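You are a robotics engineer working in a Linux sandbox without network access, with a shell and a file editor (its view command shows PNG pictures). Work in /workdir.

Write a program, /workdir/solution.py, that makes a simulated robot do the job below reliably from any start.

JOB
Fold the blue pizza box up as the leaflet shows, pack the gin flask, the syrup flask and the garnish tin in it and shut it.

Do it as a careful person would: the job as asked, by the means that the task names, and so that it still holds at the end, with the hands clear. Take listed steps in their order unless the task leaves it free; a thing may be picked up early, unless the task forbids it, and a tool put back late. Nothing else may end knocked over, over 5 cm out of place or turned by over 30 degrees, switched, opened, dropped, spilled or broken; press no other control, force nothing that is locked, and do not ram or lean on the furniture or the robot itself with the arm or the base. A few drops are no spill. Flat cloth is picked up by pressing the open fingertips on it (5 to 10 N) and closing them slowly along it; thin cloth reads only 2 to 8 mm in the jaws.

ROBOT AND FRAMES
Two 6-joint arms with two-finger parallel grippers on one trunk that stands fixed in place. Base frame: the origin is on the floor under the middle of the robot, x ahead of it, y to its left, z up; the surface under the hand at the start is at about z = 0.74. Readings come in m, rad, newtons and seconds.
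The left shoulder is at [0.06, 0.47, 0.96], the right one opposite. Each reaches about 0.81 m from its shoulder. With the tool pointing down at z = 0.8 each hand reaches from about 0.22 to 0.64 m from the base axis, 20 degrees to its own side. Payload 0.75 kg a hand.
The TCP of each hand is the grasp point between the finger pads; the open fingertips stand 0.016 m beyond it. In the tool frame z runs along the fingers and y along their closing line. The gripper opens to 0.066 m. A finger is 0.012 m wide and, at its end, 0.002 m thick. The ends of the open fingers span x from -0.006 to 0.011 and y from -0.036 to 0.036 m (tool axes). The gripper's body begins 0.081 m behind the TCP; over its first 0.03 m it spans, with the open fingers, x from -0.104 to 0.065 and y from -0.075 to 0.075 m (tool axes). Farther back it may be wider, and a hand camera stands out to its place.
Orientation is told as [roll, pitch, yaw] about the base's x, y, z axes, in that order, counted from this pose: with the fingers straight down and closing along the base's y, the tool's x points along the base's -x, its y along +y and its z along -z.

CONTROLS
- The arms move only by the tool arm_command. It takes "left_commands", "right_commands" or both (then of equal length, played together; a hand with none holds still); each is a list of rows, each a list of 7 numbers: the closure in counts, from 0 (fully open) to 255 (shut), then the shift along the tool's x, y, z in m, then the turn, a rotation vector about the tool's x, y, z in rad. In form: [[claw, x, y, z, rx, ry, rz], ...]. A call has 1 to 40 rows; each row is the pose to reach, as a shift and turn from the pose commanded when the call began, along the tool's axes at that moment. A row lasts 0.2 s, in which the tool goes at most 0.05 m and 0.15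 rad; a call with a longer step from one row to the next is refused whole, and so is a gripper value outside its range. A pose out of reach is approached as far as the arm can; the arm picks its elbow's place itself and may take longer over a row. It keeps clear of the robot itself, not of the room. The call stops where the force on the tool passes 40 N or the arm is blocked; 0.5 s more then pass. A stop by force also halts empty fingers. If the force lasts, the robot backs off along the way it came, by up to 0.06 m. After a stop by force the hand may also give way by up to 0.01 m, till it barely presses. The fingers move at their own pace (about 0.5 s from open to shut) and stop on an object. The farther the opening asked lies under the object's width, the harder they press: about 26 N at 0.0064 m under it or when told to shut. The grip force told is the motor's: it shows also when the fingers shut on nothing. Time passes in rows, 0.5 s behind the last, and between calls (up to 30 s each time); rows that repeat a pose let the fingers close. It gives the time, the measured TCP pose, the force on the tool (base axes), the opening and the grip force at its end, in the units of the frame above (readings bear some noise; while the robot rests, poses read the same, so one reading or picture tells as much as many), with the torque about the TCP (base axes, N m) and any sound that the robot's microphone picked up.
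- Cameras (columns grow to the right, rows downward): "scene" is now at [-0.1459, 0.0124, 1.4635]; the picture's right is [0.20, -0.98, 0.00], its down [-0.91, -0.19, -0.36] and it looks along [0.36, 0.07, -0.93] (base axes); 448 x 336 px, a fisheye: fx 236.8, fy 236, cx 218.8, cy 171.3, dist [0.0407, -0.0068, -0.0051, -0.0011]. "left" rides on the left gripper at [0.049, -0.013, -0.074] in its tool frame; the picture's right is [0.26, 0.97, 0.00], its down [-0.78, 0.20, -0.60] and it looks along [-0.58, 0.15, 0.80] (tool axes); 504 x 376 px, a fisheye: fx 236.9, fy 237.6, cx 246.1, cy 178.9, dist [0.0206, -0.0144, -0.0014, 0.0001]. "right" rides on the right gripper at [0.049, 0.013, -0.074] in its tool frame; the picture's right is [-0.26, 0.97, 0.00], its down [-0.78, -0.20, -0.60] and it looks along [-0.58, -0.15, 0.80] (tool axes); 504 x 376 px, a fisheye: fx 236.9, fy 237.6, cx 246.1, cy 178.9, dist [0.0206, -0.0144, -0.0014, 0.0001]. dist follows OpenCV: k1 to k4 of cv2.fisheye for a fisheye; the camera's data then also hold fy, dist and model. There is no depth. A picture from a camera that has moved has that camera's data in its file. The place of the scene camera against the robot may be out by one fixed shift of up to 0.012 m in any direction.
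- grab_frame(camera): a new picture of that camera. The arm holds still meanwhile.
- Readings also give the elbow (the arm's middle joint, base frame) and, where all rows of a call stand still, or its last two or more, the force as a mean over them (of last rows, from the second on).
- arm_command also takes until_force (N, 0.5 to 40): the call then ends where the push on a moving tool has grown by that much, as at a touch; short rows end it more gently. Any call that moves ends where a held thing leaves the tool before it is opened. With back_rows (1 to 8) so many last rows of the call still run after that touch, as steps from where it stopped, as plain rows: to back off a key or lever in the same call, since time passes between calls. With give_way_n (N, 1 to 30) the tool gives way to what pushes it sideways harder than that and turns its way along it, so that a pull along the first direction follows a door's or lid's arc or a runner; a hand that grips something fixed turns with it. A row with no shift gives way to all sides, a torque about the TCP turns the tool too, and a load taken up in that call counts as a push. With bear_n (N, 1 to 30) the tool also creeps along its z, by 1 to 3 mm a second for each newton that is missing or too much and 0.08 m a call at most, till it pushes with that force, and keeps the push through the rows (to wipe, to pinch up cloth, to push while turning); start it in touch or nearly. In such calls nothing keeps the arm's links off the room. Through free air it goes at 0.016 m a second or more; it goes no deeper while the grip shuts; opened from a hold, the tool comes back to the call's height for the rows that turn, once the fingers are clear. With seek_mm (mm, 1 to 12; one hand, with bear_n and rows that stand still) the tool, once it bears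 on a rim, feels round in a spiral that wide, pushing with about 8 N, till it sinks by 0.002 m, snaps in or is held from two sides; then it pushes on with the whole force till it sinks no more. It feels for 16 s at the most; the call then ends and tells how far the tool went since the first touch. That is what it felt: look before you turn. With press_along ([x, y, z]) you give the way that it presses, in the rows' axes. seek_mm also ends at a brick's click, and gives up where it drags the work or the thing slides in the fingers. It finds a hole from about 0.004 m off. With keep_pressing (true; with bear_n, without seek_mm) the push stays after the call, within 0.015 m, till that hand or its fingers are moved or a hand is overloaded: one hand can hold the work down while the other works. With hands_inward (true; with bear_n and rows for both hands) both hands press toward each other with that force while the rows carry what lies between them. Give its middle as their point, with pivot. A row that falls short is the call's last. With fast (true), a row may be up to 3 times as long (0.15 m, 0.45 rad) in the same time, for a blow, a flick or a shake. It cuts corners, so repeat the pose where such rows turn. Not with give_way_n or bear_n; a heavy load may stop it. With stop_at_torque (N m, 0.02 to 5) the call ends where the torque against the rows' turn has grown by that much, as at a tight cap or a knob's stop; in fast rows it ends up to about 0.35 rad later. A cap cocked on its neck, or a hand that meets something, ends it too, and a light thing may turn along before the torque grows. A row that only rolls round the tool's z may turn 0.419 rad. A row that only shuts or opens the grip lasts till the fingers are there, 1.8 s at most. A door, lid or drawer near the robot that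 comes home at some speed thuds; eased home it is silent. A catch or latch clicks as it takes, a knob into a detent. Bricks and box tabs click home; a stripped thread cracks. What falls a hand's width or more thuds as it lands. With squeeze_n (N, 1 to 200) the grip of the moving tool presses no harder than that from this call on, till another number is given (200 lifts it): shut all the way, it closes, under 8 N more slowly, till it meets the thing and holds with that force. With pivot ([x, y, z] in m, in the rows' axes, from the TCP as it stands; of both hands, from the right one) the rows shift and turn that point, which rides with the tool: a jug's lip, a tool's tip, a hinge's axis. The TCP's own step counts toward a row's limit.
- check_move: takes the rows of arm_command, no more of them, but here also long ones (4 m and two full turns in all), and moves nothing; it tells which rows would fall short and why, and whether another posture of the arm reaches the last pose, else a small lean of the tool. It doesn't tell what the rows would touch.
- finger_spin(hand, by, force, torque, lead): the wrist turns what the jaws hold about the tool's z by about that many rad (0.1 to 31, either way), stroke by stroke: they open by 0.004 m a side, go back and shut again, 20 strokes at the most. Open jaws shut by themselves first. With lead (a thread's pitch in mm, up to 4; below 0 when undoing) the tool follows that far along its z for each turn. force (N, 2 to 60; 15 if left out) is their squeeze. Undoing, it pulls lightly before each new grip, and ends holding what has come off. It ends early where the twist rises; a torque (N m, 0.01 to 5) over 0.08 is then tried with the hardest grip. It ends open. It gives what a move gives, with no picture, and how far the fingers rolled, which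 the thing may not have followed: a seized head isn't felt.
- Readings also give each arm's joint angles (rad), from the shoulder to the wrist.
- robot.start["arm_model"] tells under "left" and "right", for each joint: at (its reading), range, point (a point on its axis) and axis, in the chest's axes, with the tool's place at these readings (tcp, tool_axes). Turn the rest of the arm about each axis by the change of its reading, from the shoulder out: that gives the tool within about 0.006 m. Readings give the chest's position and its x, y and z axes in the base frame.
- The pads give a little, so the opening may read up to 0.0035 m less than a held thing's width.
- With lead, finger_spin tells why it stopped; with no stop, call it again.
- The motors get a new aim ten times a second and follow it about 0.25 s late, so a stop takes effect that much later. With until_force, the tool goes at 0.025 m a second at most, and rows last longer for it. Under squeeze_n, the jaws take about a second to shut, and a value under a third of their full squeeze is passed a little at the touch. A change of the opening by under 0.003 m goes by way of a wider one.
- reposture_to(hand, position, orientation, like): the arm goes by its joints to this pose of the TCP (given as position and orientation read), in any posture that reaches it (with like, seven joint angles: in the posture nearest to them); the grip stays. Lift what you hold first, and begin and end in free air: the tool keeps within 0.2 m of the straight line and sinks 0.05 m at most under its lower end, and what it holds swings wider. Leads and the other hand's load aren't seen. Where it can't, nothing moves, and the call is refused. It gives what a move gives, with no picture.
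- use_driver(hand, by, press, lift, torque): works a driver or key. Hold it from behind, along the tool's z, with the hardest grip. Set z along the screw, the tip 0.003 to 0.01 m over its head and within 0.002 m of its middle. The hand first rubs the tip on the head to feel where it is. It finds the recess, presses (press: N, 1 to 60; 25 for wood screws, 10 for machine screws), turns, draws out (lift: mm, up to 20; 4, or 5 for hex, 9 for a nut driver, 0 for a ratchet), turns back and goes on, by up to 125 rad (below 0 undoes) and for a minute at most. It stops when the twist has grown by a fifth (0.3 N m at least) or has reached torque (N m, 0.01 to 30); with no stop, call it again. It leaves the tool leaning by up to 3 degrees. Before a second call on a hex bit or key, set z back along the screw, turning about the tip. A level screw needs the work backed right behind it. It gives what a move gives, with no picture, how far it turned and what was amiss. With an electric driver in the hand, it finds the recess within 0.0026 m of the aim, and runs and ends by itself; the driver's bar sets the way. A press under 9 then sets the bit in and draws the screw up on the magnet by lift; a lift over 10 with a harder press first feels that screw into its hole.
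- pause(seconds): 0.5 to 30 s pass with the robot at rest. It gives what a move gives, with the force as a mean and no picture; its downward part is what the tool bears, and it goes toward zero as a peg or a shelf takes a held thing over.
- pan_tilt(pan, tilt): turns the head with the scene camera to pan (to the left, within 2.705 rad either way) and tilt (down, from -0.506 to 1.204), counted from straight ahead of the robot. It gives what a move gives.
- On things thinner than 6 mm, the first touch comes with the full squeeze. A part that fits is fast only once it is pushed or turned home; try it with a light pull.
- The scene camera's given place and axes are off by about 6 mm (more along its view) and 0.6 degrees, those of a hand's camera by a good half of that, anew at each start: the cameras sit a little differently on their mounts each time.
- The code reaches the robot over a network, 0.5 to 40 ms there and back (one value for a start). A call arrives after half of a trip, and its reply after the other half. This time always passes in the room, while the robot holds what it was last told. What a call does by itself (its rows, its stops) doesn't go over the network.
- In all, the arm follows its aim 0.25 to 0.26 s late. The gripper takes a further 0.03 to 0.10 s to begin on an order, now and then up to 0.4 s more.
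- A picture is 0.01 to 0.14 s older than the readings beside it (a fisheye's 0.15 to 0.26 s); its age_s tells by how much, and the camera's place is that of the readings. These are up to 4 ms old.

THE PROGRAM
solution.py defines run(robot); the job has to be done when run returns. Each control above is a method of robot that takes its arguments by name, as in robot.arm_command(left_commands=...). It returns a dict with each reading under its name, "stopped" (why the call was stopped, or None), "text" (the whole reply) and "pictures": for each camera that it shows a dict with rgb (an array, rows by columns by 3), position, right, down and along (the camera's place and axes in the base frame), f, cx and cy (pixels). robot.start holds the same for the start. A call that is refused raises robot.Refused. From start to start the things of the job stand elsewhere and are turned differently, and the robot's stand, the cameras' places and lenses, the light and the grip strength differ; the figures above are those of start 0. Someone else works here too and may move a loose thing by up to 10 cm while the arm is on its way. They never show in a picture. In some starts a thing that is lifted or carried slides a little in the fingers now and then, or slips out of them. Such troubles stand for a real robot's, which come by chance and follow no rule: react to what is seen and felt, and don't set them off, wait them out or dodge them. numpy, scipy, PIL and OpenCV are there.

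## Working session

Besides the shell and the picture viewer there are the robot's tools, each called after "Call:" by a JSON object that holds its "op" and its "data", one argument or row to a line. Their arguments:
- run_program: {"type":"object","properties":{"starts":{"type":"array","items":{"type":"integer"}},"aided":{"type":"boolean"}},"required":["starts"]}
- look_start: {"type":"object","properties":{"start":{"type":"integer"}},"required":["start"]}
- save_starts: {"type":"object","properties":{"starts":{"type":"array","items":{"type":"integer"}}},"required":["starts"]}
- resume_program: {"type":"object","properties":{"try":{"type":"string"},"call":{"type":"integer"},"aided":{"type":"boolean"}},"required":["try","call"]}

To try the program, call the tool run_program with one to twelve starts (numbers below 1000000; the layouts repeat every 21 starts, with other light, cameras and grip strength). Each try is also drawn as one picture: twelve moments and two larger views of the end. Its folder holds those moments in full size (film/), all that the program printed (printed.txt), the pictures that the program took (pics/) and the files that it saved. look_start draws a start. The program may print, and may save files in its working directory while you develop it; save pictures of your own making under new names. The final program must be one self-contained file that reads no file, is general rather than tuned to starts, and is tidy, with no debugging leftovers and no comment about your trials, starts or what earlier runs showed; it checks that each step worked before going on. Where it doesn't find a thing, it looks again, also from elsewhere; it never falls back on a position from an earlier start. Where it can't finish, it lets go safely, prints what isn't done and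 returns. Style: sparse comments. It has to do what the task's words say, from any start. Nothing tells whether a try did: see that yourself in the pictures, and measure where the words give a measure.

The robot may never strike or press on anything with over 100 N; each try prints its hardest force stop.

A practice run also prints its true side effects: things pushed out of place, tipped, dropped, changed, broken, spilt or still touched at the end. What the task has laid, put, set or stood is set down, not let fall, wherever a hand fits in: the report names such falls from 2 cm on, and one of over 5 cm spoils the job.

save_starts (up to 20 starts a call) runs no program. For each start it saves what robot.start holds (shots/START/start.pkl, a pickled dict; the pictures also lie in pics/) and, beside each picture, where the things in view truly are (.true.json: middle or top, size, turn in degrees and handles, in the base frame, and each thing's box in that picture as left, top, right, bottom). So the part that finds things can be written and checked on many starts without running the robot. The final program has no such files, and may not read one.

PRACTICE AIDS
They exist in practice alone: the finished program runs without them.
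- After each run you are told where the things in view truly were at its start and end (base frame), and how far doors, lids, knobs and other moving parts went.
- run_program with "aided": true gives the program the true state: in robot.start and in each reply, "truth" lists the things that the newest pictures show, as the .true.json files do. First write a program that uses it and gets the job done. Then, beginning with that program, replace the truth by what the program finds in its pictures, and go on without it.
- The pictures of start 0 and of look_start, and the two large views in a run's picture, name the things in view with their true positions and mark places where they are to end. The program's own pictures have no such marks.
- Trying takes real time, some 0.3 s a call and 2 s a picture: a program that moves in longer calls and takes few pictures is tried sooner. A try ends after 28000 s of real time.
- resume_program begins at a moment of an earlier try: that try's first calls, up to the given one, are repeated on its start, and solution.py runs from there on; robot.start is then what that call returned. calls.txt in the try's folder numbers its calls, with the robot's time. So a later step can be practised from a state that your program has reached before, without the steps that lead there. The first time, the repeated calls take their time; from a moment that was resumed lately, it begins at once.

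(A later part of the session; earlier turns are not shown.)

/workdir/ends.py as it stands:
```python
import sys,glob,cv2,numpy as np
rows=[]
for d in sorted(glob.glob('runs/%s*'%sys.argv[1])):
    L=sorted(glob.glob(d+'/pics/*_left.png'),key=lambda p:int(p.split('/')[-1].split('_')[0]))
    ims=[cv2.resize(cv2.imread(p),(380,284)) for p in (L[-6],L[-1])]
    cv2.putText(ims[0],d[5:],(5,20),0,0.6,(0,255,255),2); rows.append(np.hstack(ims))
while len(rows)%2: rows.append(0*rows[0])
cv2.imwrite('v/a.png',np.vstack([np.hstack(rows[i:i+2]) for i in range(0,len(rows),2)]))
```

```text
truly, at the end (base frame, m): blue pizza box middle [0.357, -0.035, 0.741], turned -178.0 degrees; blue pizza box inside top [0.357, -0.036, 0.743], turned -178.0 degrees; riser tube middle [0.49, 0.43, 0.831], turned -90.0 degrees; blue pizza box wall top middle [0.353, 0.059, 0.793], turned to 84.4 degrees (shut 90.0, open 0.0); siphon spout middle [0.492, 0.33, 0.778], turned -90.0 degrees; blue pizza box front wall middle [0.353, 0.062, 0.767], turned to 89.5 degrees (shut 90.0, open 0.0); blue pizza box inner wall middle [0.354, 0.055, 0.768], turned to 94.7 degrees (shut 90.0, open 0.0); drying block middle [0.49, 0.38, 0.76], turned -90.0 degrees; blue pizza box back wall middle [0.361, -0.131, 0.767], turned to 90.5 degrees (shut 90.0, open 0.0); blue pizza box lid middle [0.357, -0.039, 0.789], turned to 91.6 degrees (shut 90.0, open 0.0)
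truly, parts that move: blue pizza box left side turns from 90 (shut) to 0 (open) degrees: 0 at the start, 0 to 160.2 on the way, 90.9 at the end; blue pizza box left back ear turns from 90 (shut) to 0 (open) degrees: 0 at the start, -75.7 to 155.3 on the way, 92.4 at the end; blue pizza box left front ear turns from 90 (shut) to 0 (open) degrees: -0 at the start, -75.8 to 138.5 on the way, 89.6 at the end; blue pizza box back wall turns from 90 (shut) to 0 (open) degrees: -0 at the start, -2.6 to 90.6 on the way, 90.5 at the end; blue pizza box front wall turns from 90 (shut) to 0 (open) degrees: -0 at the start, -2.7 to 90.5 on the way, 89.5 at the end; blue pizza box wall top turns from 90 (shut) to 0 (open) degrees: -0 at the start, -0.2 to 98.2 on the way, 84.4 at the end; blue pizza box inner wall turns from 90 (shut) to 0 (open) degrees: 0 at the start, 0 to 98.9 on the way, 94.7 at the end; blue pizza box right side turns from 90 (shut) to 0 (open) degrees: 0 at the start, 0 to 155.4 on the way, 91.5 at the end
The box is folded, packed and shut.

start 2011: the program ran to its end; ended at 1049 s after 551 calls; force stops 3, the hardest at 40 N; side effects: none; picture: runs/093_start2011/film.png
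truly, at the start (base frame, m): blue pizza box middle [0.457, -0.233, 0.741], turned -180.0 degrees; gin flask middle [0.314, -0.01, 0.751], turned -29.0 degrees; blue pizza box inside top [0.457, -0.234, 0.743], turned -180.0 degrees; syrup flask middle [0.356, 0.116, 0.751], turned 93.0 degrees; garnish tin middle [0.57, 0.121, 0.752], turned -143.0 degrees; blue pizza box right front ear middle [0.339, -0.111, 0.741], turned to -0.0 degrees (shut 90.0, open 0.0); blue pizza box right side middle [0.339, -0.233, 0.741], turned to 0.0 degrees (shut 90.0, open 0.0); blue pizza box front wall middle [0.456, -0.11, 0.741], turned to -0.0 degrees (shut 90.0, open 0.0); blue pizza box wall top middle [0.456, -0.081, 0.741], turned to -0.0 degrees (shut 90.0, open 0.0); blue pizza box inner wall middle [0.456, -0.053, 0.741], turned to 0.0 degrees (shut 90.0, open 0.0); blue pizza box right back ear middle [0.34, -0.355, 0.741], turned to 0.0 degrees (shut 90.0, open 0.0); blue pizza box back wall middle [0.457, -0.355, 0.741], turned to -0.0 degrees (shut 90.0, open 0.0); siphon spout middle [0.542, 0.38, 0.778], turned -90.0 degrees; blue pizza box left front ear middle [0.573, -0.11, 0.741], turned to -0.0 degrees (shut 90.0, open 0.0); blue pizza box left side middle [0.574, -0.232, 0.741], turned to 0.0 degrees (shut 90.0, open 0.0); riser tube middle [0.54, 0.48, 0.831], turned -90.0 degrees
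truly, at the end (base frame, m): blue pizza box middle [0.368, -0.034, 0.741], turned -180.0 degrees; blue pizza box wall top middle [0.367, 0.059, 0.793], turned to 82.7 degrees (shut 90.0, open 0.0); blue pizza box lid flap middle [0.367, 0.051, 0.787], turned to 92.6 degrees (shut 90.0, open 0.0); blue pizza box front wall middle [0.367, 0.062, 0.767], turned to 89.5 degrees (shut 90.0, open 0.0); riser tube middle [0.54, 0.48, 0.831], turned -90.0 degrees; siphon spout middle [0.542, 0.38, 0.778], turned -90.0 degrees; blue pizza box back wall middle [0.368, -0.131, 0.767], turned to 89.2 degrees (shut 90.0, open 0.0); blue pizza box right lid wing middle [0.28, -0.036, 0.78], turned to 87.8 degrees (shut 90.0, open 0.0); blue pizza box lid middle [0.368, -0.04, 0.8], turned to 86.0 degrees (shut 90.0, open 0.0)
truly, parts that move: blue pizza box right front ear turns from 90 (shut) to 0 (open) degrees: -0 at the start, -60.5 to 143.9 on the way, 89.6 at the end; blue pizza box right side turns from 90 (shut) to 0 (open) degrees: 0 at the start, 0 to 155.4 on the way, 89.5 at the end; blue pizza box front wall turns from 90 (shut) to 0 (open) degrees: -0 at the start, -5.4 to 90.9 on the way, 89.5 at the end; blue pizza box wall top turns from 90 (shut) to 0 (open) degrees: -0 at the start, -0.3 to 97.7 on the way, 82.7 at the end; blue pizza box inner wall turns from 90 (shut) to 0 (open) degrees: 0 at the start, 0 to 109.8 on the way, 96.4 at the end; blue pizza box right back ear turns from 90 (shut) to 0 (open) degrees: 0 at the start, -60.5 to 155.1 on the way, 92.1 at the end; blue pizza box back wall turns from 90 (shut) to 0 (open) degrees: -0 at the start, -2.6 to 90.7 on the way, 89.2 at the end; blue pizza box left front ear turns from 90 (shut) to 0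 (open) degrees: -0 at the start, -75.6 to 143.2 on the way, 89.6 at the end
The box is folded, packed and shut.
```

```bash
cd /workdir && python3 ends.py 093 && ls runs/093_start2011 && cat runs/093_start2011/printed.txt && cat lid.py
```

```text
calls.txt
film
film.png
pics
printed.txt
solution.py
The box is folded, packed and shut.


def hold(g, place=LID_PLACE):
    """The left hand takes the tray by its front wall, if it has not, and keeps it at the place."""
    a = g.left
    if g.held is None:
        H = lambda z: hand([0, 93, z], aim(90, 0, 10))
        a.finger(0)
        a.go(g.B @ H(75), 0.045)
        B = g.look(a)
        a.move(B @ H(75), B @ H(24), step=0.012)
        a.pinch(0.005, 0.014)
        g.held = a.want
    g.B, g.held = station(place), station(place) @ np.linalg.inv(g.B) @ g.held
    a.move(g.held, step=0.008, turn=0.04)
    a.move(a.want, push=(0, 0, -4))
    a.rest()


def release(g):
    if g.held is not None:
        g.left.jaws(0.03)
        g.left.rise(0.06)
        g.held = None


def swung(yaw):
    """The lid's working place, turned about the middle of the front wall."""
    x, y, _ = LID_PLACE
    return x + 0.093 * sin(yaw), y + 0.093 * (1 - cos(yaw)), yaw


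def fold_back(g):
    """The left hand tips the tray to lift the lid's end; the right forks the lid there and swings it up."""
    a, holder = g.right, g.left
    g.park(a)
    hold(g)
    B, flat = g.B, holder.want
    a.finger(0)
    a.go(B @ hand([0, -135, 75], aim(0)), OPEN)
    A = g.look(a, needed=False)
    # An ear that stands out would meet the rising wall edge on.
    a.move(*[A @ hand([0, y, z], aim(0)) for y, z in ((-130, 22), (-81, 22), (-88, 70))], step=0.008)
    tipped = lambda t: B @ twist([0, 0, 0, -D(t), 0, 0], [0, 0.098, 0]) @ np.linalg.inv(B) @ flat
    fork = lambda t: axes([0, sin(t), cos(t)], [0, cos(t), -sin(t)])
    arc = lambda t, r=208: A @ hand([0, -96.5 - r * cos(t), r * sin(t)], fork(t - 14), -33)
    a.finger(-33)
    a.go(pose([0, -0.125, 0.018]) @ arc(25), OPEN)
    more = max(0, 18 - 0.6 * g.angles['back'])
    holder.move(tipped(more / 2), tipped(more), turn=0.05)
    a.move(arc(25), step=0.015)
    holder.move(tipped(more / 2), tipped(-4), turn=0.05)
    holder.move(holder.want, push=(0, 0, -4))
    holder.rest()
    g.expect({'back': 35}, {'back': 15}, {'back': 0}, doubt=6)
    g.doubt['lid'] = 3
    a.move(*map(arc, (32, 40, 50, 60, 70, 80, 90, 97)), step=0.015)
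    g.pause(8)
    a.move(*map(arc, (85, 70, 55, 38)), arc(38, 310), step=0.025)
    g.look(a, needed=False)
    g.watch()


def fold_wing(g, s):
    """Turns the wing in a loose fork, so that the lid is left free."""
    a, part = g.right, ('wing', s)
    hold(g, swung(-3 if s > 0 else 10))
    z = np.array([-s * sin(12), cos(12), 0])
    R = axes([0, 0, 1], z)
    wing = lambda t: B @ panel_frames({**g.angles, part: t})[part]
    P = lambda t, slack=0, out=0: wing(t) @ hand([112 * s, -313, 1.5] + (20 - out) * z, R @ Rz(-s * D(slack)))
    B, t0 = g.B, g.angles[part]
    a.finger(0)
    a.go(up(0.035) @ P(t0, 0, 60), 0.05)
    a.settle(up(0.035) @ P(t0, 0, 45))
    B, t0 = g.look(a), g.angles[part]
    a.move(P(t0, 0, 45), P(t0), step=0.012)
    a.jaws(0.009, 3)
    g.expect({part: 56}, {part: 28}, {part: t0})
    a.move(*[P(t, 21) for t in np.linspace(t0, 105, 9)], turn=0.08)
    g.pause(5)
    a.move(P(90, 21), P(75, 21), P(60, 5), turn=0.12)
    a.jaws(0.03)
    a.move(P(60, 0, 60), step=0.015)
    a.move(up(0.02) @ P(60, 0, 75), opening=OPEN)
    g.look(a)


def fold_flap(g):
    a = g.right
    hold(g)
    P = lambda t, out=0: B @ panel_frames({**g.angles, 'flap': t})['flap'] @ hand([0, -352 - out, 1.5], axes([0, 0, 1], [0, 1, 0]))
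    B, t0 = g.B, g.angles['flap']
    a.finger(0)
    a.go(up(0.035) @ P(t0, 55), OPEN)
    a.settle(up(0.035) @ P(t0, 40))
    B, t0 = g.look(a), g.angles['flap']
    a.move(P(t0, 40), P(t0), step=0.012)
    a.pinch()
    g.expect({'flap': 72}, {'flap': 35}, {'flap': t0})
    a.move(*map(P, np.linspace(t0, 124, 11)[1:]), turn=0.08)
    g.pause(10)
    a.move(P(110), P(95), P(75), turn=0.12)
    a.jaws(0.03)
    a.move(P(75, 45), step=0.015)
    g.watch()


def flatten_flap(g):
    """Squeezes the flap toward the lid, so that it springs back to no less than a right angle."""
    a = g.right
    hold(g)
    lid = lambda: B @ panel_frames(g.angles)['lid']
    tilted = lambda tilt: axes([0, -sin(tilt), cos(tilt)], [0, cos(tilt), sin(tilt)])
    P = lambda s, z, width, tilt=0: lid() @ hand([0, -330.8 + s, z], tilted(tilt), -width / 2)
    B = g.B
    a.finger(-33)
    a.go(P(-50, -15, 66, 20), OPEN)
    a.settle(P(-30, -15, 66, 20))
    B = g.look(a, needed=False)
    a.finger(-22)
    a.move(P(-25, -12, 44, 20), opening=0.044, hold=2)
    a.settle(P(-10, -12, 44, 20), 0.003)
    g.expect({'flap': 94}, {'flap': 72})
    a.move(P(5, -12, 44, 20), P(18, -9, 40, 20), P(30, -2, 32, 15), P(42, 3, 26, 8),
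           opening=[0.044, 0.04, 0.032, 0.026], step=0.004, push=lid()[:3, 1] * 4)
    a.finger(-9)
    a.move(P(48, 3, 22, 3), P(50, 3, 18), opening=[0.022, 0.017], step=0.003, hold=2)
    g.pause(10)
    a.finger(-33)
    a.move(P(50, -5, 66), opening=OPEN, step=0.008, hold=2)
    a.move(P(-30, -8, 66), P(-50, -8, 66), step=0.02)
    g.look(a, needed=False)


def lid_angles(t, bent=0):
    """How the back wall and the lid share a swing of t in all."""
    bend = max(bent, np.clip((t - 36) / 7, 0, 6))
    return {'back': min(90, t - bend), 'lid': max(bend, t - 90)}


def corner(t, x, s=1, off=0, bent=0):
    """One finger behind the lid, swung by t, and the other outside its wing at x."""
    F = panel_frames(lid_angles(t, bent))['lid']
    e = np.interp(t, (36, 90, 120, 180), (5, 15, 32, 50)) if s > 0 else 92
    R = axes(Rx(-D(max(t, 42))) @ [-60.2, 0, -27 * s], [0, cos(e), -sin(e)])
    return hand(apply(F, np.array([s * (x - 60), -267.6 + 20 * (s < 0), -off - 1]) / 1000) * 1000, R, 33 * s)


def from_front(x, y, z, dip):
    return hand([x, y, z], axes([1, 0, 0], [0, -cos(dip), -sin(dip)]))


def swing(g):
    return g.angles['back'] + g.angles['lid']


WINGS_IN = {('wing', 1): 88, ('wing', -1): 88}
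SPRUNG = {'back': 46, 'lid': 22}


def tuck_wings(g):
    """Swings the lid over against a finger that stops the tray, and squeezes both wings in between the walls."""
    a, b = g.right, g.left
    if not is_at(g, LID_PLACE, 0.012, 4):
        hold(g)
        release(g)
    b.finger(0)
    b.go(g.B @ from_front(25, 150, 80, 40), OPEN)
    b.settle(g.B @ from_front(25, 125, 50, 40))
    B = g.look(b)
    b.move(B @ from_front(25, 108, 36, 40), B @ from_front(25, 99, 36, 40), step=0.005)
    b.rest()
    A, t0, bent = g.B, swing(g), g.angles['lid']
    a.finger(33)
    a.go(pose([0, -0.1, 0.01]) @ A @ corner(t0, 116, 1, 15, bent), OPEN)
    a.move(A @ corner(t0, 116, 1, 15, bent), step=0.015)
    g.expect(lid_angles(124), lid_angles(136), SPRUNG, lid_angles(t0, bent), doubt=6)
    a.move(*[A @ corner(t, 116, bent=bent) for t in np.linspace(t0 + 5, 128, 8)], step=0.015)
    g.pause(5)
    b.move(*[B @ from_front(25, y, z, 40) for y, z in ((115, 38), (145, 90), (145, 220))], step=0.02)
    b.finger(-33)
    T = up(0.08) @ g.B @ corner(124, 125, -1, 5)
    b.go(pose([0, 0.06, 0]) @ T)
    b.move(T)
    B, t0 = g.look(b), swing(g)
    shift, turn = apart(g.B, A)
    if t0 < 112 or shift > 0.02 or turn > D(7):
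        raise Failed('the lid did not come over squarely')
    A = A @ pose((corner(128, 116) - corner(t0, 116))[:3, 3] * [0, 1, 1])
    b.settle(up(0.02) @ B @ corner(t0, 125, -1))
    b.move(B @ corner(t0, 125, -1), step=0.008)

    def both(way, x, inward, on, step):
        F = lambda s: B[:3, :3] @ [-s * inward, on * cos(way[0]), -on * sin(way[0])]
        together({a: ([A @ corner(t, x) for t in way], F(1)), b: ([B @ corner(t, x, -1) for t in way], F(-1))}, step)

    g.expect({**lid_angles(143), **WINGS_IN}, *[{**lid, **dict.fromkeys(WINGS_IN, 56)} for lid in (lid_angles(140), SPRUNG)], doubt=6)
    both([t0], 104, 1, 0.5, 0.004)
    both([t0], 76, 10, 0.5, 0.004)
    both(np.linspace(t0, 143, 5)[1:], 76, 10, 2, 0.005)
    both([143], 104, 0, 0, 0.008)
    b.rise(0.11)
    b.move(pose([0, 0.17, 0]) @ b.want)
    b.go(g.B @ hand([0, 170, 130], aim(0, 0, 20)))
    g.look(b)
    if not tucked(g):
        raise Failed('a wing stayed outside')


def tucked(g):
    return swing(g) > 134 and min(map(g.angles.get, WINGS_IN)) > 76


def shut(g):
    """Lowers the lid while the left fingertips steer its flap behind the front wall, and presses it home."""
    a, b = g.right, g.left
    a.finger(33)
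    A = a.want @ np.linalg.inv(corner(143, 104))
    if a.parked():
        a.go(g.B @ corner(swing(g), 110, off=45), OPEN)
        A = g.look(a)
        a.move(A @ corner(swing(g), 110, off=10), step=0.01)
    t0 = np.clip(swing(g), 158, 168)

    def steer(t, out=0):
        _, y, z = apply(panel_frames({**lid_angles(t), 'flap': 102})['flap'], [0, -0.359, 0]) * 1000
        return B @ from_front(0, y + out, max(z, 66), 25)

    B = g.B
    b.finger(0)
    a.move(*[A @ corner(t, 104) for t in np.linspace(swing(g), t0, 3)], step=0.008, push=(0, 0, -2))
    g.expect(lid_angles(t0), doubt=4)
    b.go(steer(t0, 70), OPEN)
    b.settle(steer(t0, 40))
    B = g.look(b, needed=False)
    b.move(steer(t0, 15), steer(t0), step=0.005)
    g.expect(lid_angles(179), lid_angles(166), doubt=4)
    way = np.linspace(t0, 171, 5)[1:]
    together({a: ([A @ corner(t, 104) for t in way], (0, 0, -4)), b: (list(map(steer, way)), (0, 0, 0))}, 0.004)
    b.move(steer(171, 25), up(0.04) @ steer(171, 70), step=0.01)
    a.move(A @ corner(176, 104), A @ corner(180, 108), push=(0, 0, -14), step=0.005)
    g.pause(10)
    a.rise(0.08)
    g.look(b)
    g.park()
```

```bash
cd /workdir && cat main.py && cat runs/093_start2011/calls.txt | tail -80
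```

```text
def past(part, least):
    return lambda g: g.angles[part] >= least


def roomy(step):
    """The step, after a look that nothing has come into the box's way."""
    def both(g):
        g.survey()
        make_room(g)
        step(g)
    return both


# Each step: its name, the test that it is done, and the work.
STEPS = [
    ('find the blank', lambda g: g.table is not None, find_things),
    ('lay the blank ready', ready, lambda g: (make_room(g), drag(g))),
    ('fold up the far side', past(FAR, 87), lambda g: (make_room(g), fold_side(g, 1))),
    ('crease the near side', past(NEAR, 10), roomy(lambda g: crack(g, NEAR, NEAR_PLACE, NEAR_PLACE))),
    ('fold up the near side', past(NEAR, 87), lambda g: fold_side(g, -1)),
    ('turn the ears in', lambda g: min(map(g.angles.get, EARS)) > 75, fold_ears),
    ('crease the front wall', past('front', 9), roomy(lambda g: crack(g, 'front', EAR_PLACE, FRONT_PLACE))),
    ('roll the front wall over', rolled, roll_front),
    ('click the tabs home', locked, lambda g: seat_tabs(g) if rolled(g) else roll_front(g)),
    ('fold up the back wall', past('back', 25), fold_back),
    ('fold the far wing', past(('wing', 1), 44), lambda g: fold_wing(g, 1)),
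    ('fold the near wing', past(('wing', -1), 44), lambda g: fold_wing(g, -1)),
    ('fold the flap', past('flap', 55), fold_flap),
    ('set the flap', past('flap', 85), flatten_flap),
    *[('pack the ' + name, functools.partial(packed, name=name), functools.partial(pack, name=name)) for name in ITEMS],
    ('tuck the wings in', tucked, tuck_wings),
    ('shut the lid', lambda g: swing(g) > 173, shut),
]


def attempt(g, what, done, step):
    """Tries the step till it is seen done, starting afresh from a new look after each mishap."""
    trouble = None
    for _ in range(8):
        try:
            if trouble:
                g.let_go()
                if g.table is not None:
                    g.options.reverse()
                    g.angles.update(g.options[0])
                    g.survey()
                trouble = None
            if not done(g):
                step(g)
            if done(g):
                return None
        except (Failed, g.robot.Refused, ValueError) as error:
            trouble = str(error)
            print('Could not %s this time: %s.' % (what, trouble))
    return trouble or 'it does not stay as it should'


def run(robot):
    g = Job(robot)
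    for k, step in enumerate(STEPS):
        trouble = attempt(g, *step)
        if trouble:
            with contextlib.suppress(Failed, robot.Refused, ValueError):
                g.let_go()
            print('Not done: %s (%s).' % (', '.join(what for what, _, _ in STEPS[k:]), trouble))
            return
    print('The box is folded, packed and shut.')
472 901.5 s grab_frame
473 906.5 s arm_command
474 907.5 s pause
475 907.6 s grab_frame
476 909.0 s arm_command
477 909.8 s arm_command
478 910.5 s arm_command
479 911.2 s arm_command
480 912.9 s arm_command
481 914.4 s arm_command
482 915.7 s arm_command
483 918.2 s arm_command
484 919.2 s pause
485 919.3 s grab_frame
486 920.4 s arm_command
487 921.4 s arm_command
488 923.3 s arm_command
489 924.4 s arm_command
490 926.5 s arm_command
491 927.5 s pause
492 927.5 s grab_frame
493 931.7 s arm_command
494 932.7 s pause
495 932.7 s grab_frame
496 934.5 s arm_command
497 936.0 s arm_command
498 937.1 s arm_command
499 937.8 s arm_command
500 938.5 s arm_command
501 939.6 s arm_command
502 941.1 s arm_command
503 946.9 s arm_command
504 947.8 s arm_command
505 948.5 s arm_command
506 949.4 s arm_command
507 950.1 s arm_command
508 951.1 s pause
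509 951.2 s grab_frame
510 953.1 s arm_command
511 953.9 s arm_command
512 959.6 s arm_command
513 961.5 s arm_command
514 966.3 s arm_command
515 971.8 s pause
516 974.7 s arm_command
517 981.7 s arm_command
518 982.6 s arm_command
519 983.6 s pause
520 983.6 s grab_frame
521 985.1 s arm_command
522 985.9 s arm_command
523 986.6 s arm_command
524 987.3 s arm_command
525 988.4 s arm_command
526 990.1 s arm_command
527 992.0 s arm_command
528 994.2 s arm_command
529 995.6 s arm_command
530 998.1 s arm_command
531 999.8 s arm_command
532 1006.0 s arm_command
533 1007.0 s pause
534 1007.0 s grab_frame
535 1009.1 s arm_command
536 1012.2 s arm_command
537 1013.2 s arm_command
538 1013.9 s arm_command
539 1014.6 s arm_command
540 1015.6 s pause
541 1015.6 s grab_frame
542 1018.0 s arm_command
543 1020.5 s arm_command
544 1023.1 s arm_command
545 1024.6 s arm_command
546 1035.1 s pause
547 1037.0 s arm_command
548 1038.0 s pause
549 1038.0 s grab_frame
550 1044.5 s arm_command
551 1049.5 s arm_command
```

View /workdir/v/a.png

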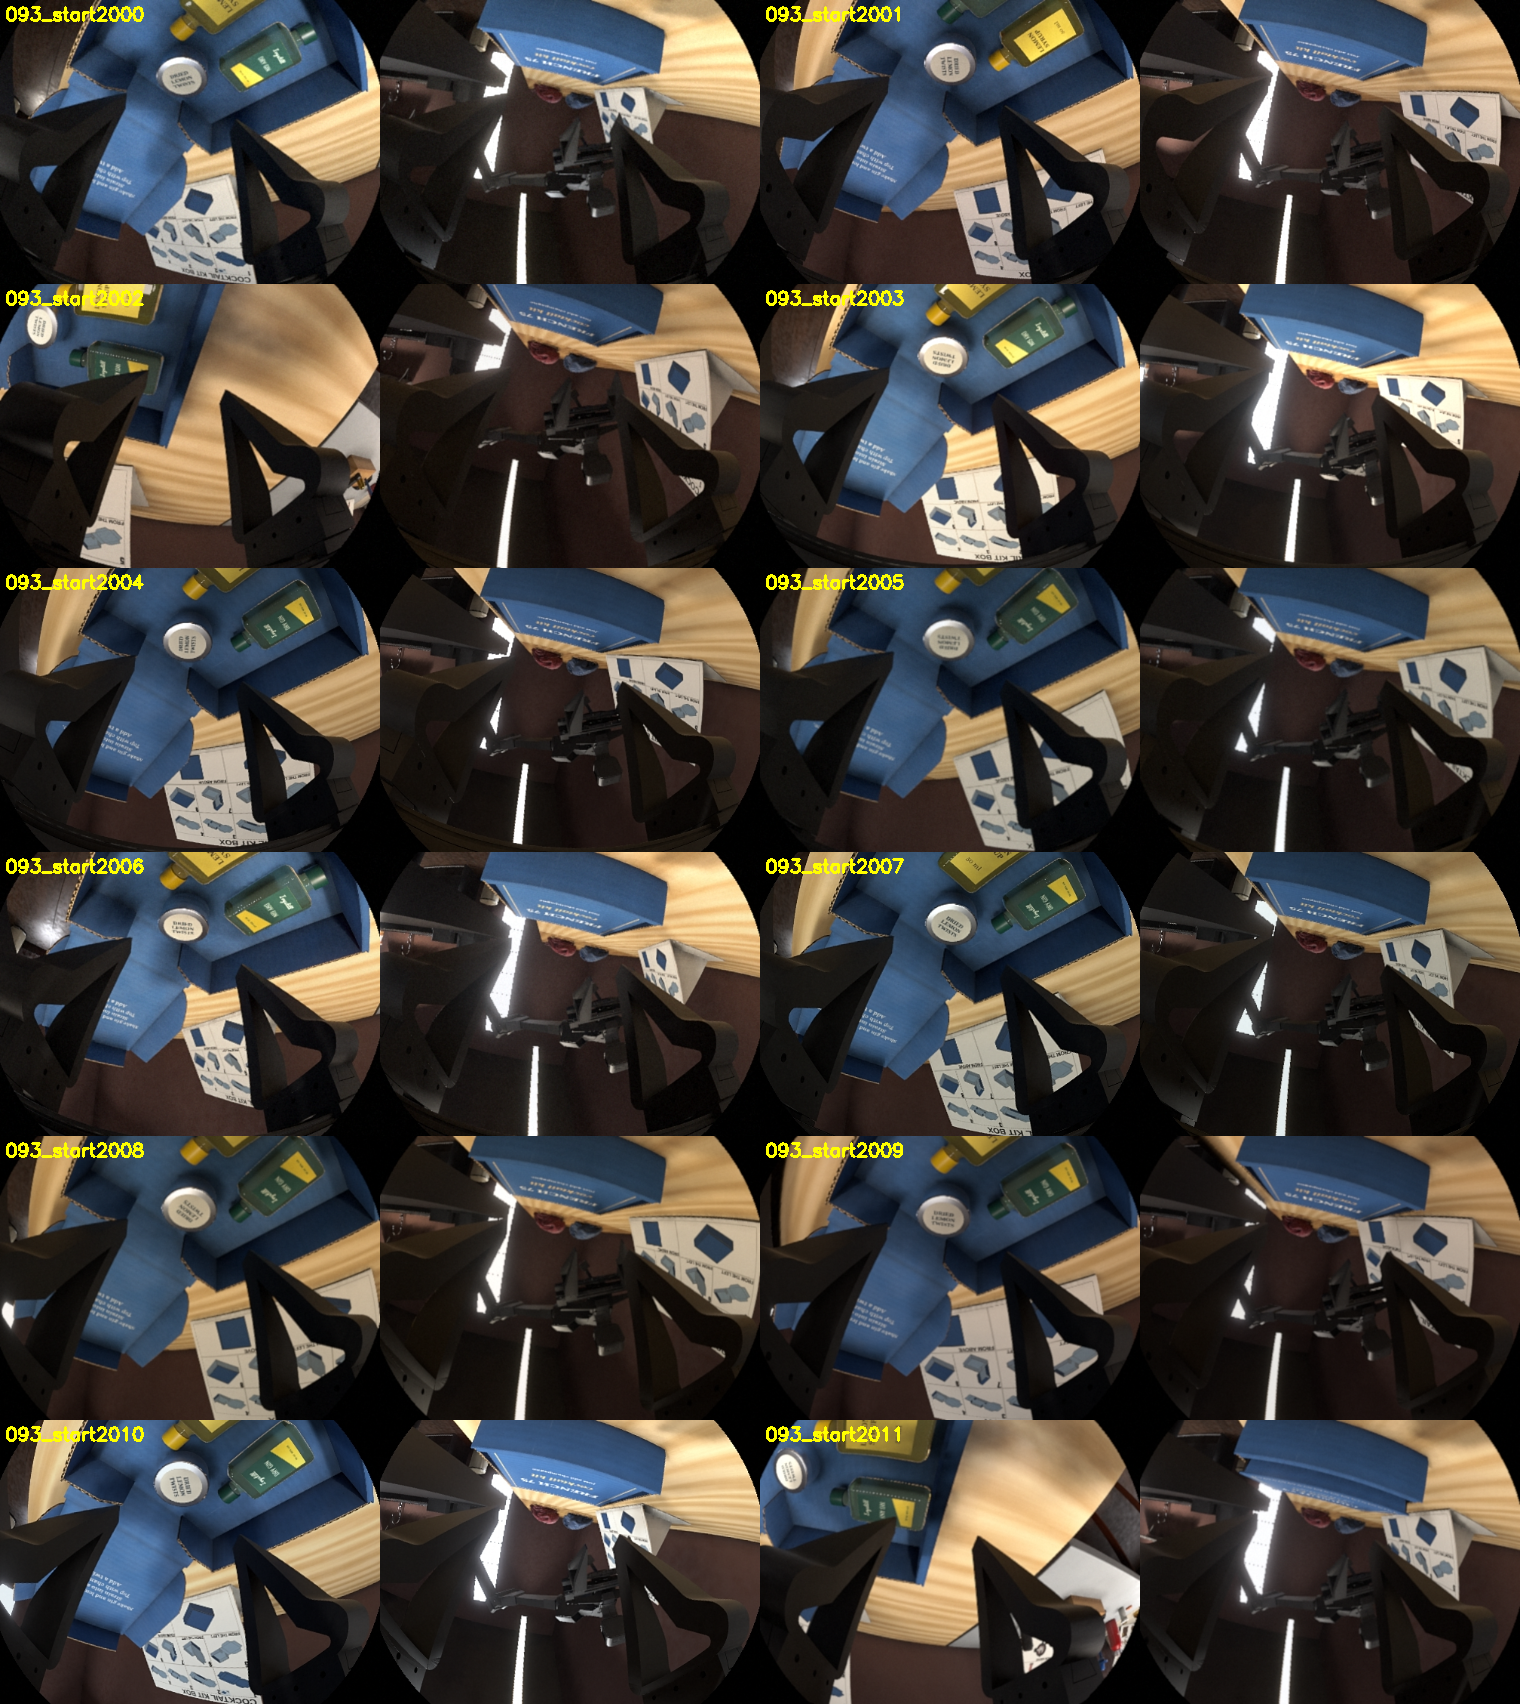

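View /workdir/runs/093_start2011/film.png

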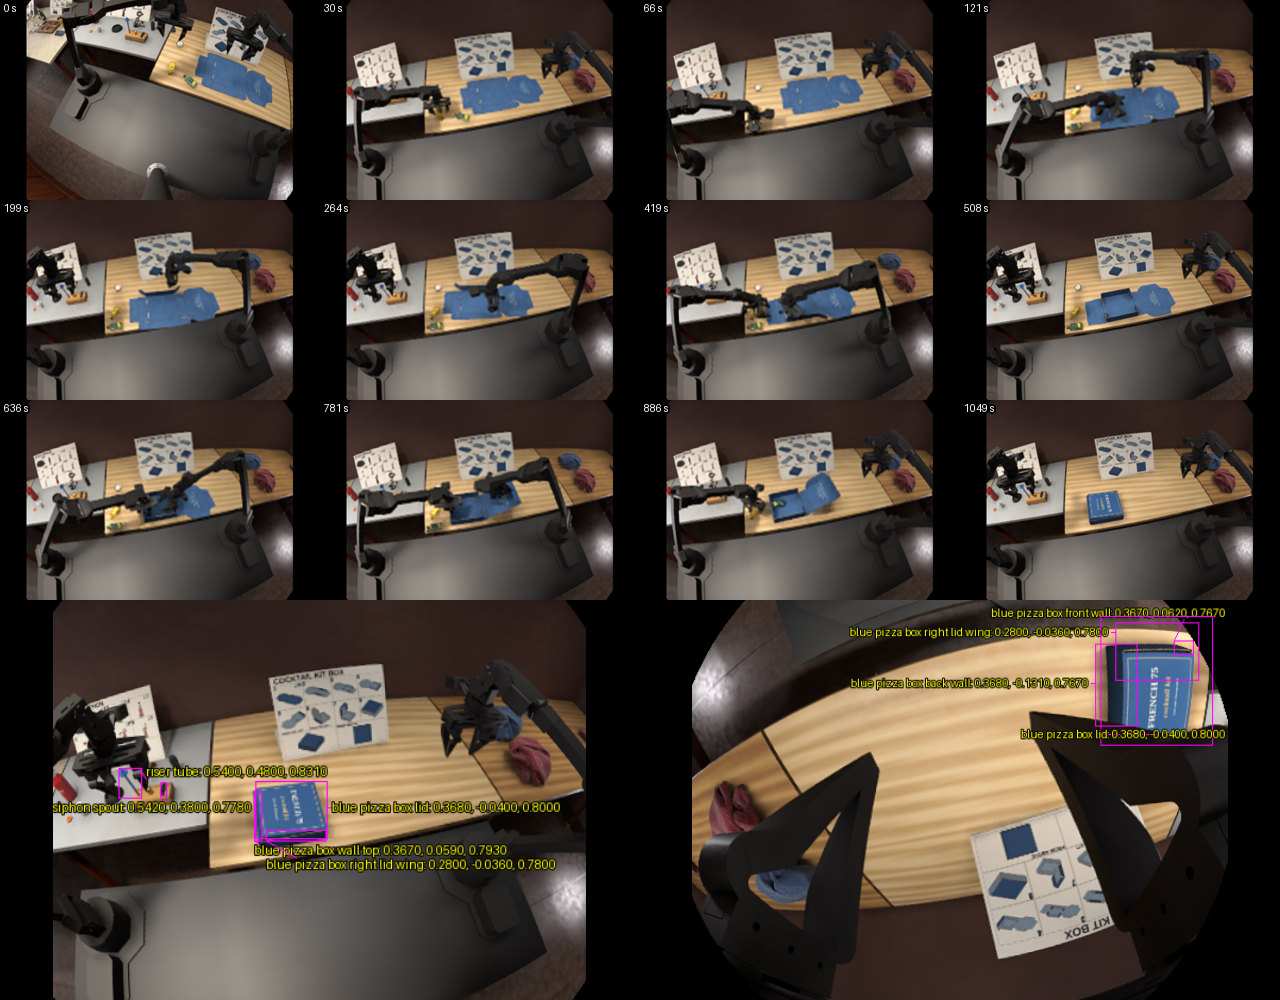

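```bash
cd /workdir && cat ends.py ps.py && ls runs/093_start2011/pics | tail -30 && cat core.py
```

```text
import sys,glob,cv2,numpy as np
rows=[]
for d in sorted(glob.glob('runs/%s*'%sys.argv[1])):
    L=sorted(glob.glob(d+'/pics/*_left.png'),key=lambda p:int(p.split('/')[-1].split('_')[0]))
    ims=[cv2.resize(cv2.imread(p),(380,284)) for p in (L[-6],L[-1])]
    cv2.putText(ims[0],d[5:],(5,20),0,0.6,(0,255,255),2); rows.append(np.hstack(ims))
while len(rows)%2: rows.append(0*rows[0])
cv2.imwrite('v/a.png',np.vstack([np.hstack(rows[i:i+2]) for i in range(0,len(rows),2)]))
# usage: ps.py RUNDIR cols scale n... : sheet of the program's own pictures
import sys,glob,cv2,numpy as np
d=sys.argv[1]; cols=int(sys.argv[2]); K=float(sys.argv[3])
L=sorted(glob.glob(d+'/pics/*.png'),key=lambda p:int(p.split('/')[-1].split('_')[0]))
if len(sys.argv)==4: print(' '.join(p.split('/')[-1][:-4] for p in L)); sys.exit()
ims=[]
for n in sys.argv[4:]:
    p=[p for p in L if int(p.split('/')[-1].split('_')[0])==int(n)][0]
    im=cv2.resize(cv2.imread(p),(int(504*K),int(376*K)),interpolation=cv2.INTER_CUBIC); cv2.putText(im,p.split('/')[-1][:-4],(5,18),0,0.55,(0,255,255),2); ims.append(im)
while len(ims)%cols: ims.append(0*ims[0])
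cv2.imwrite('v/a.png',np.vstack([np.hstack(ims[i:i+cols]) for i in range(0,len(ims),cols)]))
493_left.json
493_left.png
500_left.json
500_left.png
503_left.json
503_left.png
506_left.json
506_left.png
515_left.json
515_left.png
521_left.json
521_left.png
524_left.json
524_left.png
534_left.json
534_left.png
541_left.json
541_left.png
545_left.json
545_left.png
559_left.json
559_left.png
571_left.json
571_left.png
585_left.json
585_left.png
592_left.json
592_left.png
601_left.json
601_left.png


FAR, NEAR = ('side', 1), ('side', -1)
VIEWS = [(-0.2, 0.95), (0.3, 1.05), (-0.6, 0.85)]
HAND_ERROR = (0.005, 0.005, 0.004, 0.03, 0.03, 0.03)


def heading(T):
    return math.degrees(math.atan2(T[1, 0], T[0, 0]))


class Job:
    """The robot, and what is known of the room, the box and the items."""

    def __init__(self, robot):
        self.robot, self.last = robot, robot.start
        self.left, self.right = Arm(self, 'left'), Arm(self, 'right')
        self.B = self.table = self.held = self.view = None
        self.angles, self.doubt, self.options = dict.fromkeys(PANELS, 0.0), {}, [{}]
        self.items, self.laid, self.shift, self.clicks = {}, set(), np.zeros(3), 0
        self.room = np.full(GRID.shape[:2], 0.22, np.float32)

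    def hear(self, reply):
        self.clicks += sum(line.count('click') for line in reply['text'].split('\n') if line.startswith('heard'))
        return reply

    def send(self, **rows):
        self.last = self.hear(self.robot.arm_command(**rows))
        return self.last

    def pause(self, seconds):
        self.last = self.hear(self.robot.pause(seconds=seconds))

    def frame(self, name):
        return self.hear(self.robot.grab_frame(camera=name))['pictures'][name]

    def scene(self, view=VIEWS[0]):
        if view != self.view:
            self.hear(self.robot.pan_tilt(pan=view[0], tilt=view[1]))
            self.view = view
            self.pause(0.5)
        cam = Cam(self.frame('scene'))
        cam.p, cam.view = cam.p + self.shift, clear_view(cam, 'scene')
        return cam

    def park(self, *arms):
        for a in arms or (self.left, self.right):
            if not a.parked():
                a.go(PARK[a.h], OPEN)

    def heights(self, without=None):
        H = self.room.copy()
        for option in self.options if self.B is not None else []:
            H = np.maximum(H, box_heights(self.B, {**self.angles, **option}))
        for name, T in self.items.items():
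            if name != without and name not in self.laid:
                H = np.maximum(H, np.float32(0.027 * paint([footprint(ITEMS[name], T)])))
        return H

    def expect(self, *options, doubt=8):
        """Notes the angles that the coming move may leave, the likeliest first."""
        self.options = list(options)
        self.angles.update(options[0])
        self.doubt.update(dict.fromkeys(options[0], doubt))

    def know(self, angles):
        self.angles.update(angles)
        self.options, self.doubt = [{}], {k: v for k, v in self.doubt.items() if k not in angles}

    def match(self, cam, places, slack, error, about, share, **kw):
        fits = []
        for B, option in itertools.product(places, self.options):
            with contextlib.suppress(Failed):
                fits.append(Sight(cam, B, {**self.angles, **option}, self.doubt, (slack, slack, 4 * slack), error, about, **kw))
        best = max(fits, key=lambda s: s.score, default=None)
        if best is None or best.found < max(20, share * best.shown) or best.odd > 40:
            return None
        self.B = best.place
        if all(min(best.spread[k] for k in option) < 5 for option in self.options if option):
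            self.options = [{}]
        for k in set(self.doubt) - set(self.options[0]):
            self.angles[k], self.doubt[k] = best.angles[k], max(3, best.spread[k])
        return best

    def look(self, a, needed=True, loaded=False):
        """The box's pose as this hand sees it from where it is, which takes out the arm's own error."""
        cam = a.camera(loaded)
        for slack in (0.005, 0.015):
            best = self.match(cam, [self.B], slack, HAND_ERROR, a.read()[:3, 3], 0.65)
            if best:
                return best.B
        if needed:
            raise Failed('the box is not where it was')
        return self.B

    def watch(self, radius=0.0, view=VIEWS[0]):
        """Fits the box to the head camera's picture, searching within the radius; tells whether it was there."""
        cam, places = self.scene(view), [self.B]
        for option in self.options if radius else []:
            places += find_box(cam, self.B, {**self.angles, **option}, [range(-48, 49, 6)], radius)
        return self.match(cam, places, 0.006, (0,) * 6, self.B[:3, 3], 0.45, gap=3, reaches=(12, 6)) is not None

    def survey(self):
        """With both arms out of the way, finds the box and the items anew."""
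        self.park()
        if not any(self.watch(0.16, view) for view in VIEWS):
            raise Failed('the box is not to be seen')
        self.items = {}
        for view in VIEWS:
            self.items = {**find_items(self.scene(view), self.table, least=0.49), **self.items}
            if len(self.items) == len(ITEMS):
                return
        for x, y in ((0.33, 0.17), (0.45, 0.1)):
            self.left.go(pose([x, y, 0.93], aim(-90, 0, -10)), OPEN)
            self.items = {**find_items(self.left.camera(), self.table), **self.items}
        self.park()

    def let_go(self):
        """Opens both hands and draws them back the way their fingers point."""
        self.held = None
        for a in self.right, self.left:
            with contextlib.suppress(Failed):
                if not a.parked():
                    if a.opening() < 0.025:
                        a.jaws(0.03)
                    a.move(a.want, up(0.004 * (a.want[2, 2] < -0.5)) @ a.want)
                    a.move(a.want @ up(-0.05 - 0.05 * (a.want[2, 2] > -0.5)), step=0.012)
        self.park()


def map_table(g, cam):
    """Notes the free table, and the heights of the robot's deck and of the leaning leaflet."""
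    top, leaflet = table_top(cam, box_shapes(g.B, {}))
    depth = CELL * leaflet.cumsum(0)
    g.room = np.float32(np.where(GRID[..., 0] < 0.19, 0.11, np.minimum(0.28, 2.7 * depth)))
    g.table = top & (depth == 0)


def find_things(g):
    """Finds the blank from the head, sets the head camera right by a hand's look at it, and maps the table."""
    g.park()
    for a in g.left, g.right:
        a.mount = fit_mount(a.h, [g.robot.start['pictures'][a.h], g.frame(a.h)])
    for view in VIEWS:
        cam = g.scene(view)
        places = find_box(cam, planar(0.42, -0.1, 0), {}, (range(-90, 90, 6), range(90, 270, 6)), 0.35)
        fits = [Sight(cam, B, {}, {}, (0.008, 0.008, 0.05), (0, 0, 0.008, 0, 0, 0), B[:3, 3], gap=3, reaches=(12, 6)) for B in places]
        g.B = max(fits, key=lambda s: s.score).place
        if max(s.found for s in fits) > 40:
            break
    a, middle = g.right, apply(g.B, [0, -0.06, 0])
    a.go(pose([np.clip(middle[0], 0.32, 0.42), middle[1], TABLE + 0.15], aim(0)), OPEN)
    near_by = g.match(a.camera(), [s.place for s in fits], 0.018, HAND_ERROR, a.read()[:3, 3], 0.65)
    if not near_by:
        raise Failed('the blank is not to be seen')
    g.shift += g.B[:3, 3] - min(fits, key=lambda s: apart(s.place, g.B)[1]).B[:3, 3]
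    g.park()
    map_table(g, g.scene())
    g.survey()
```

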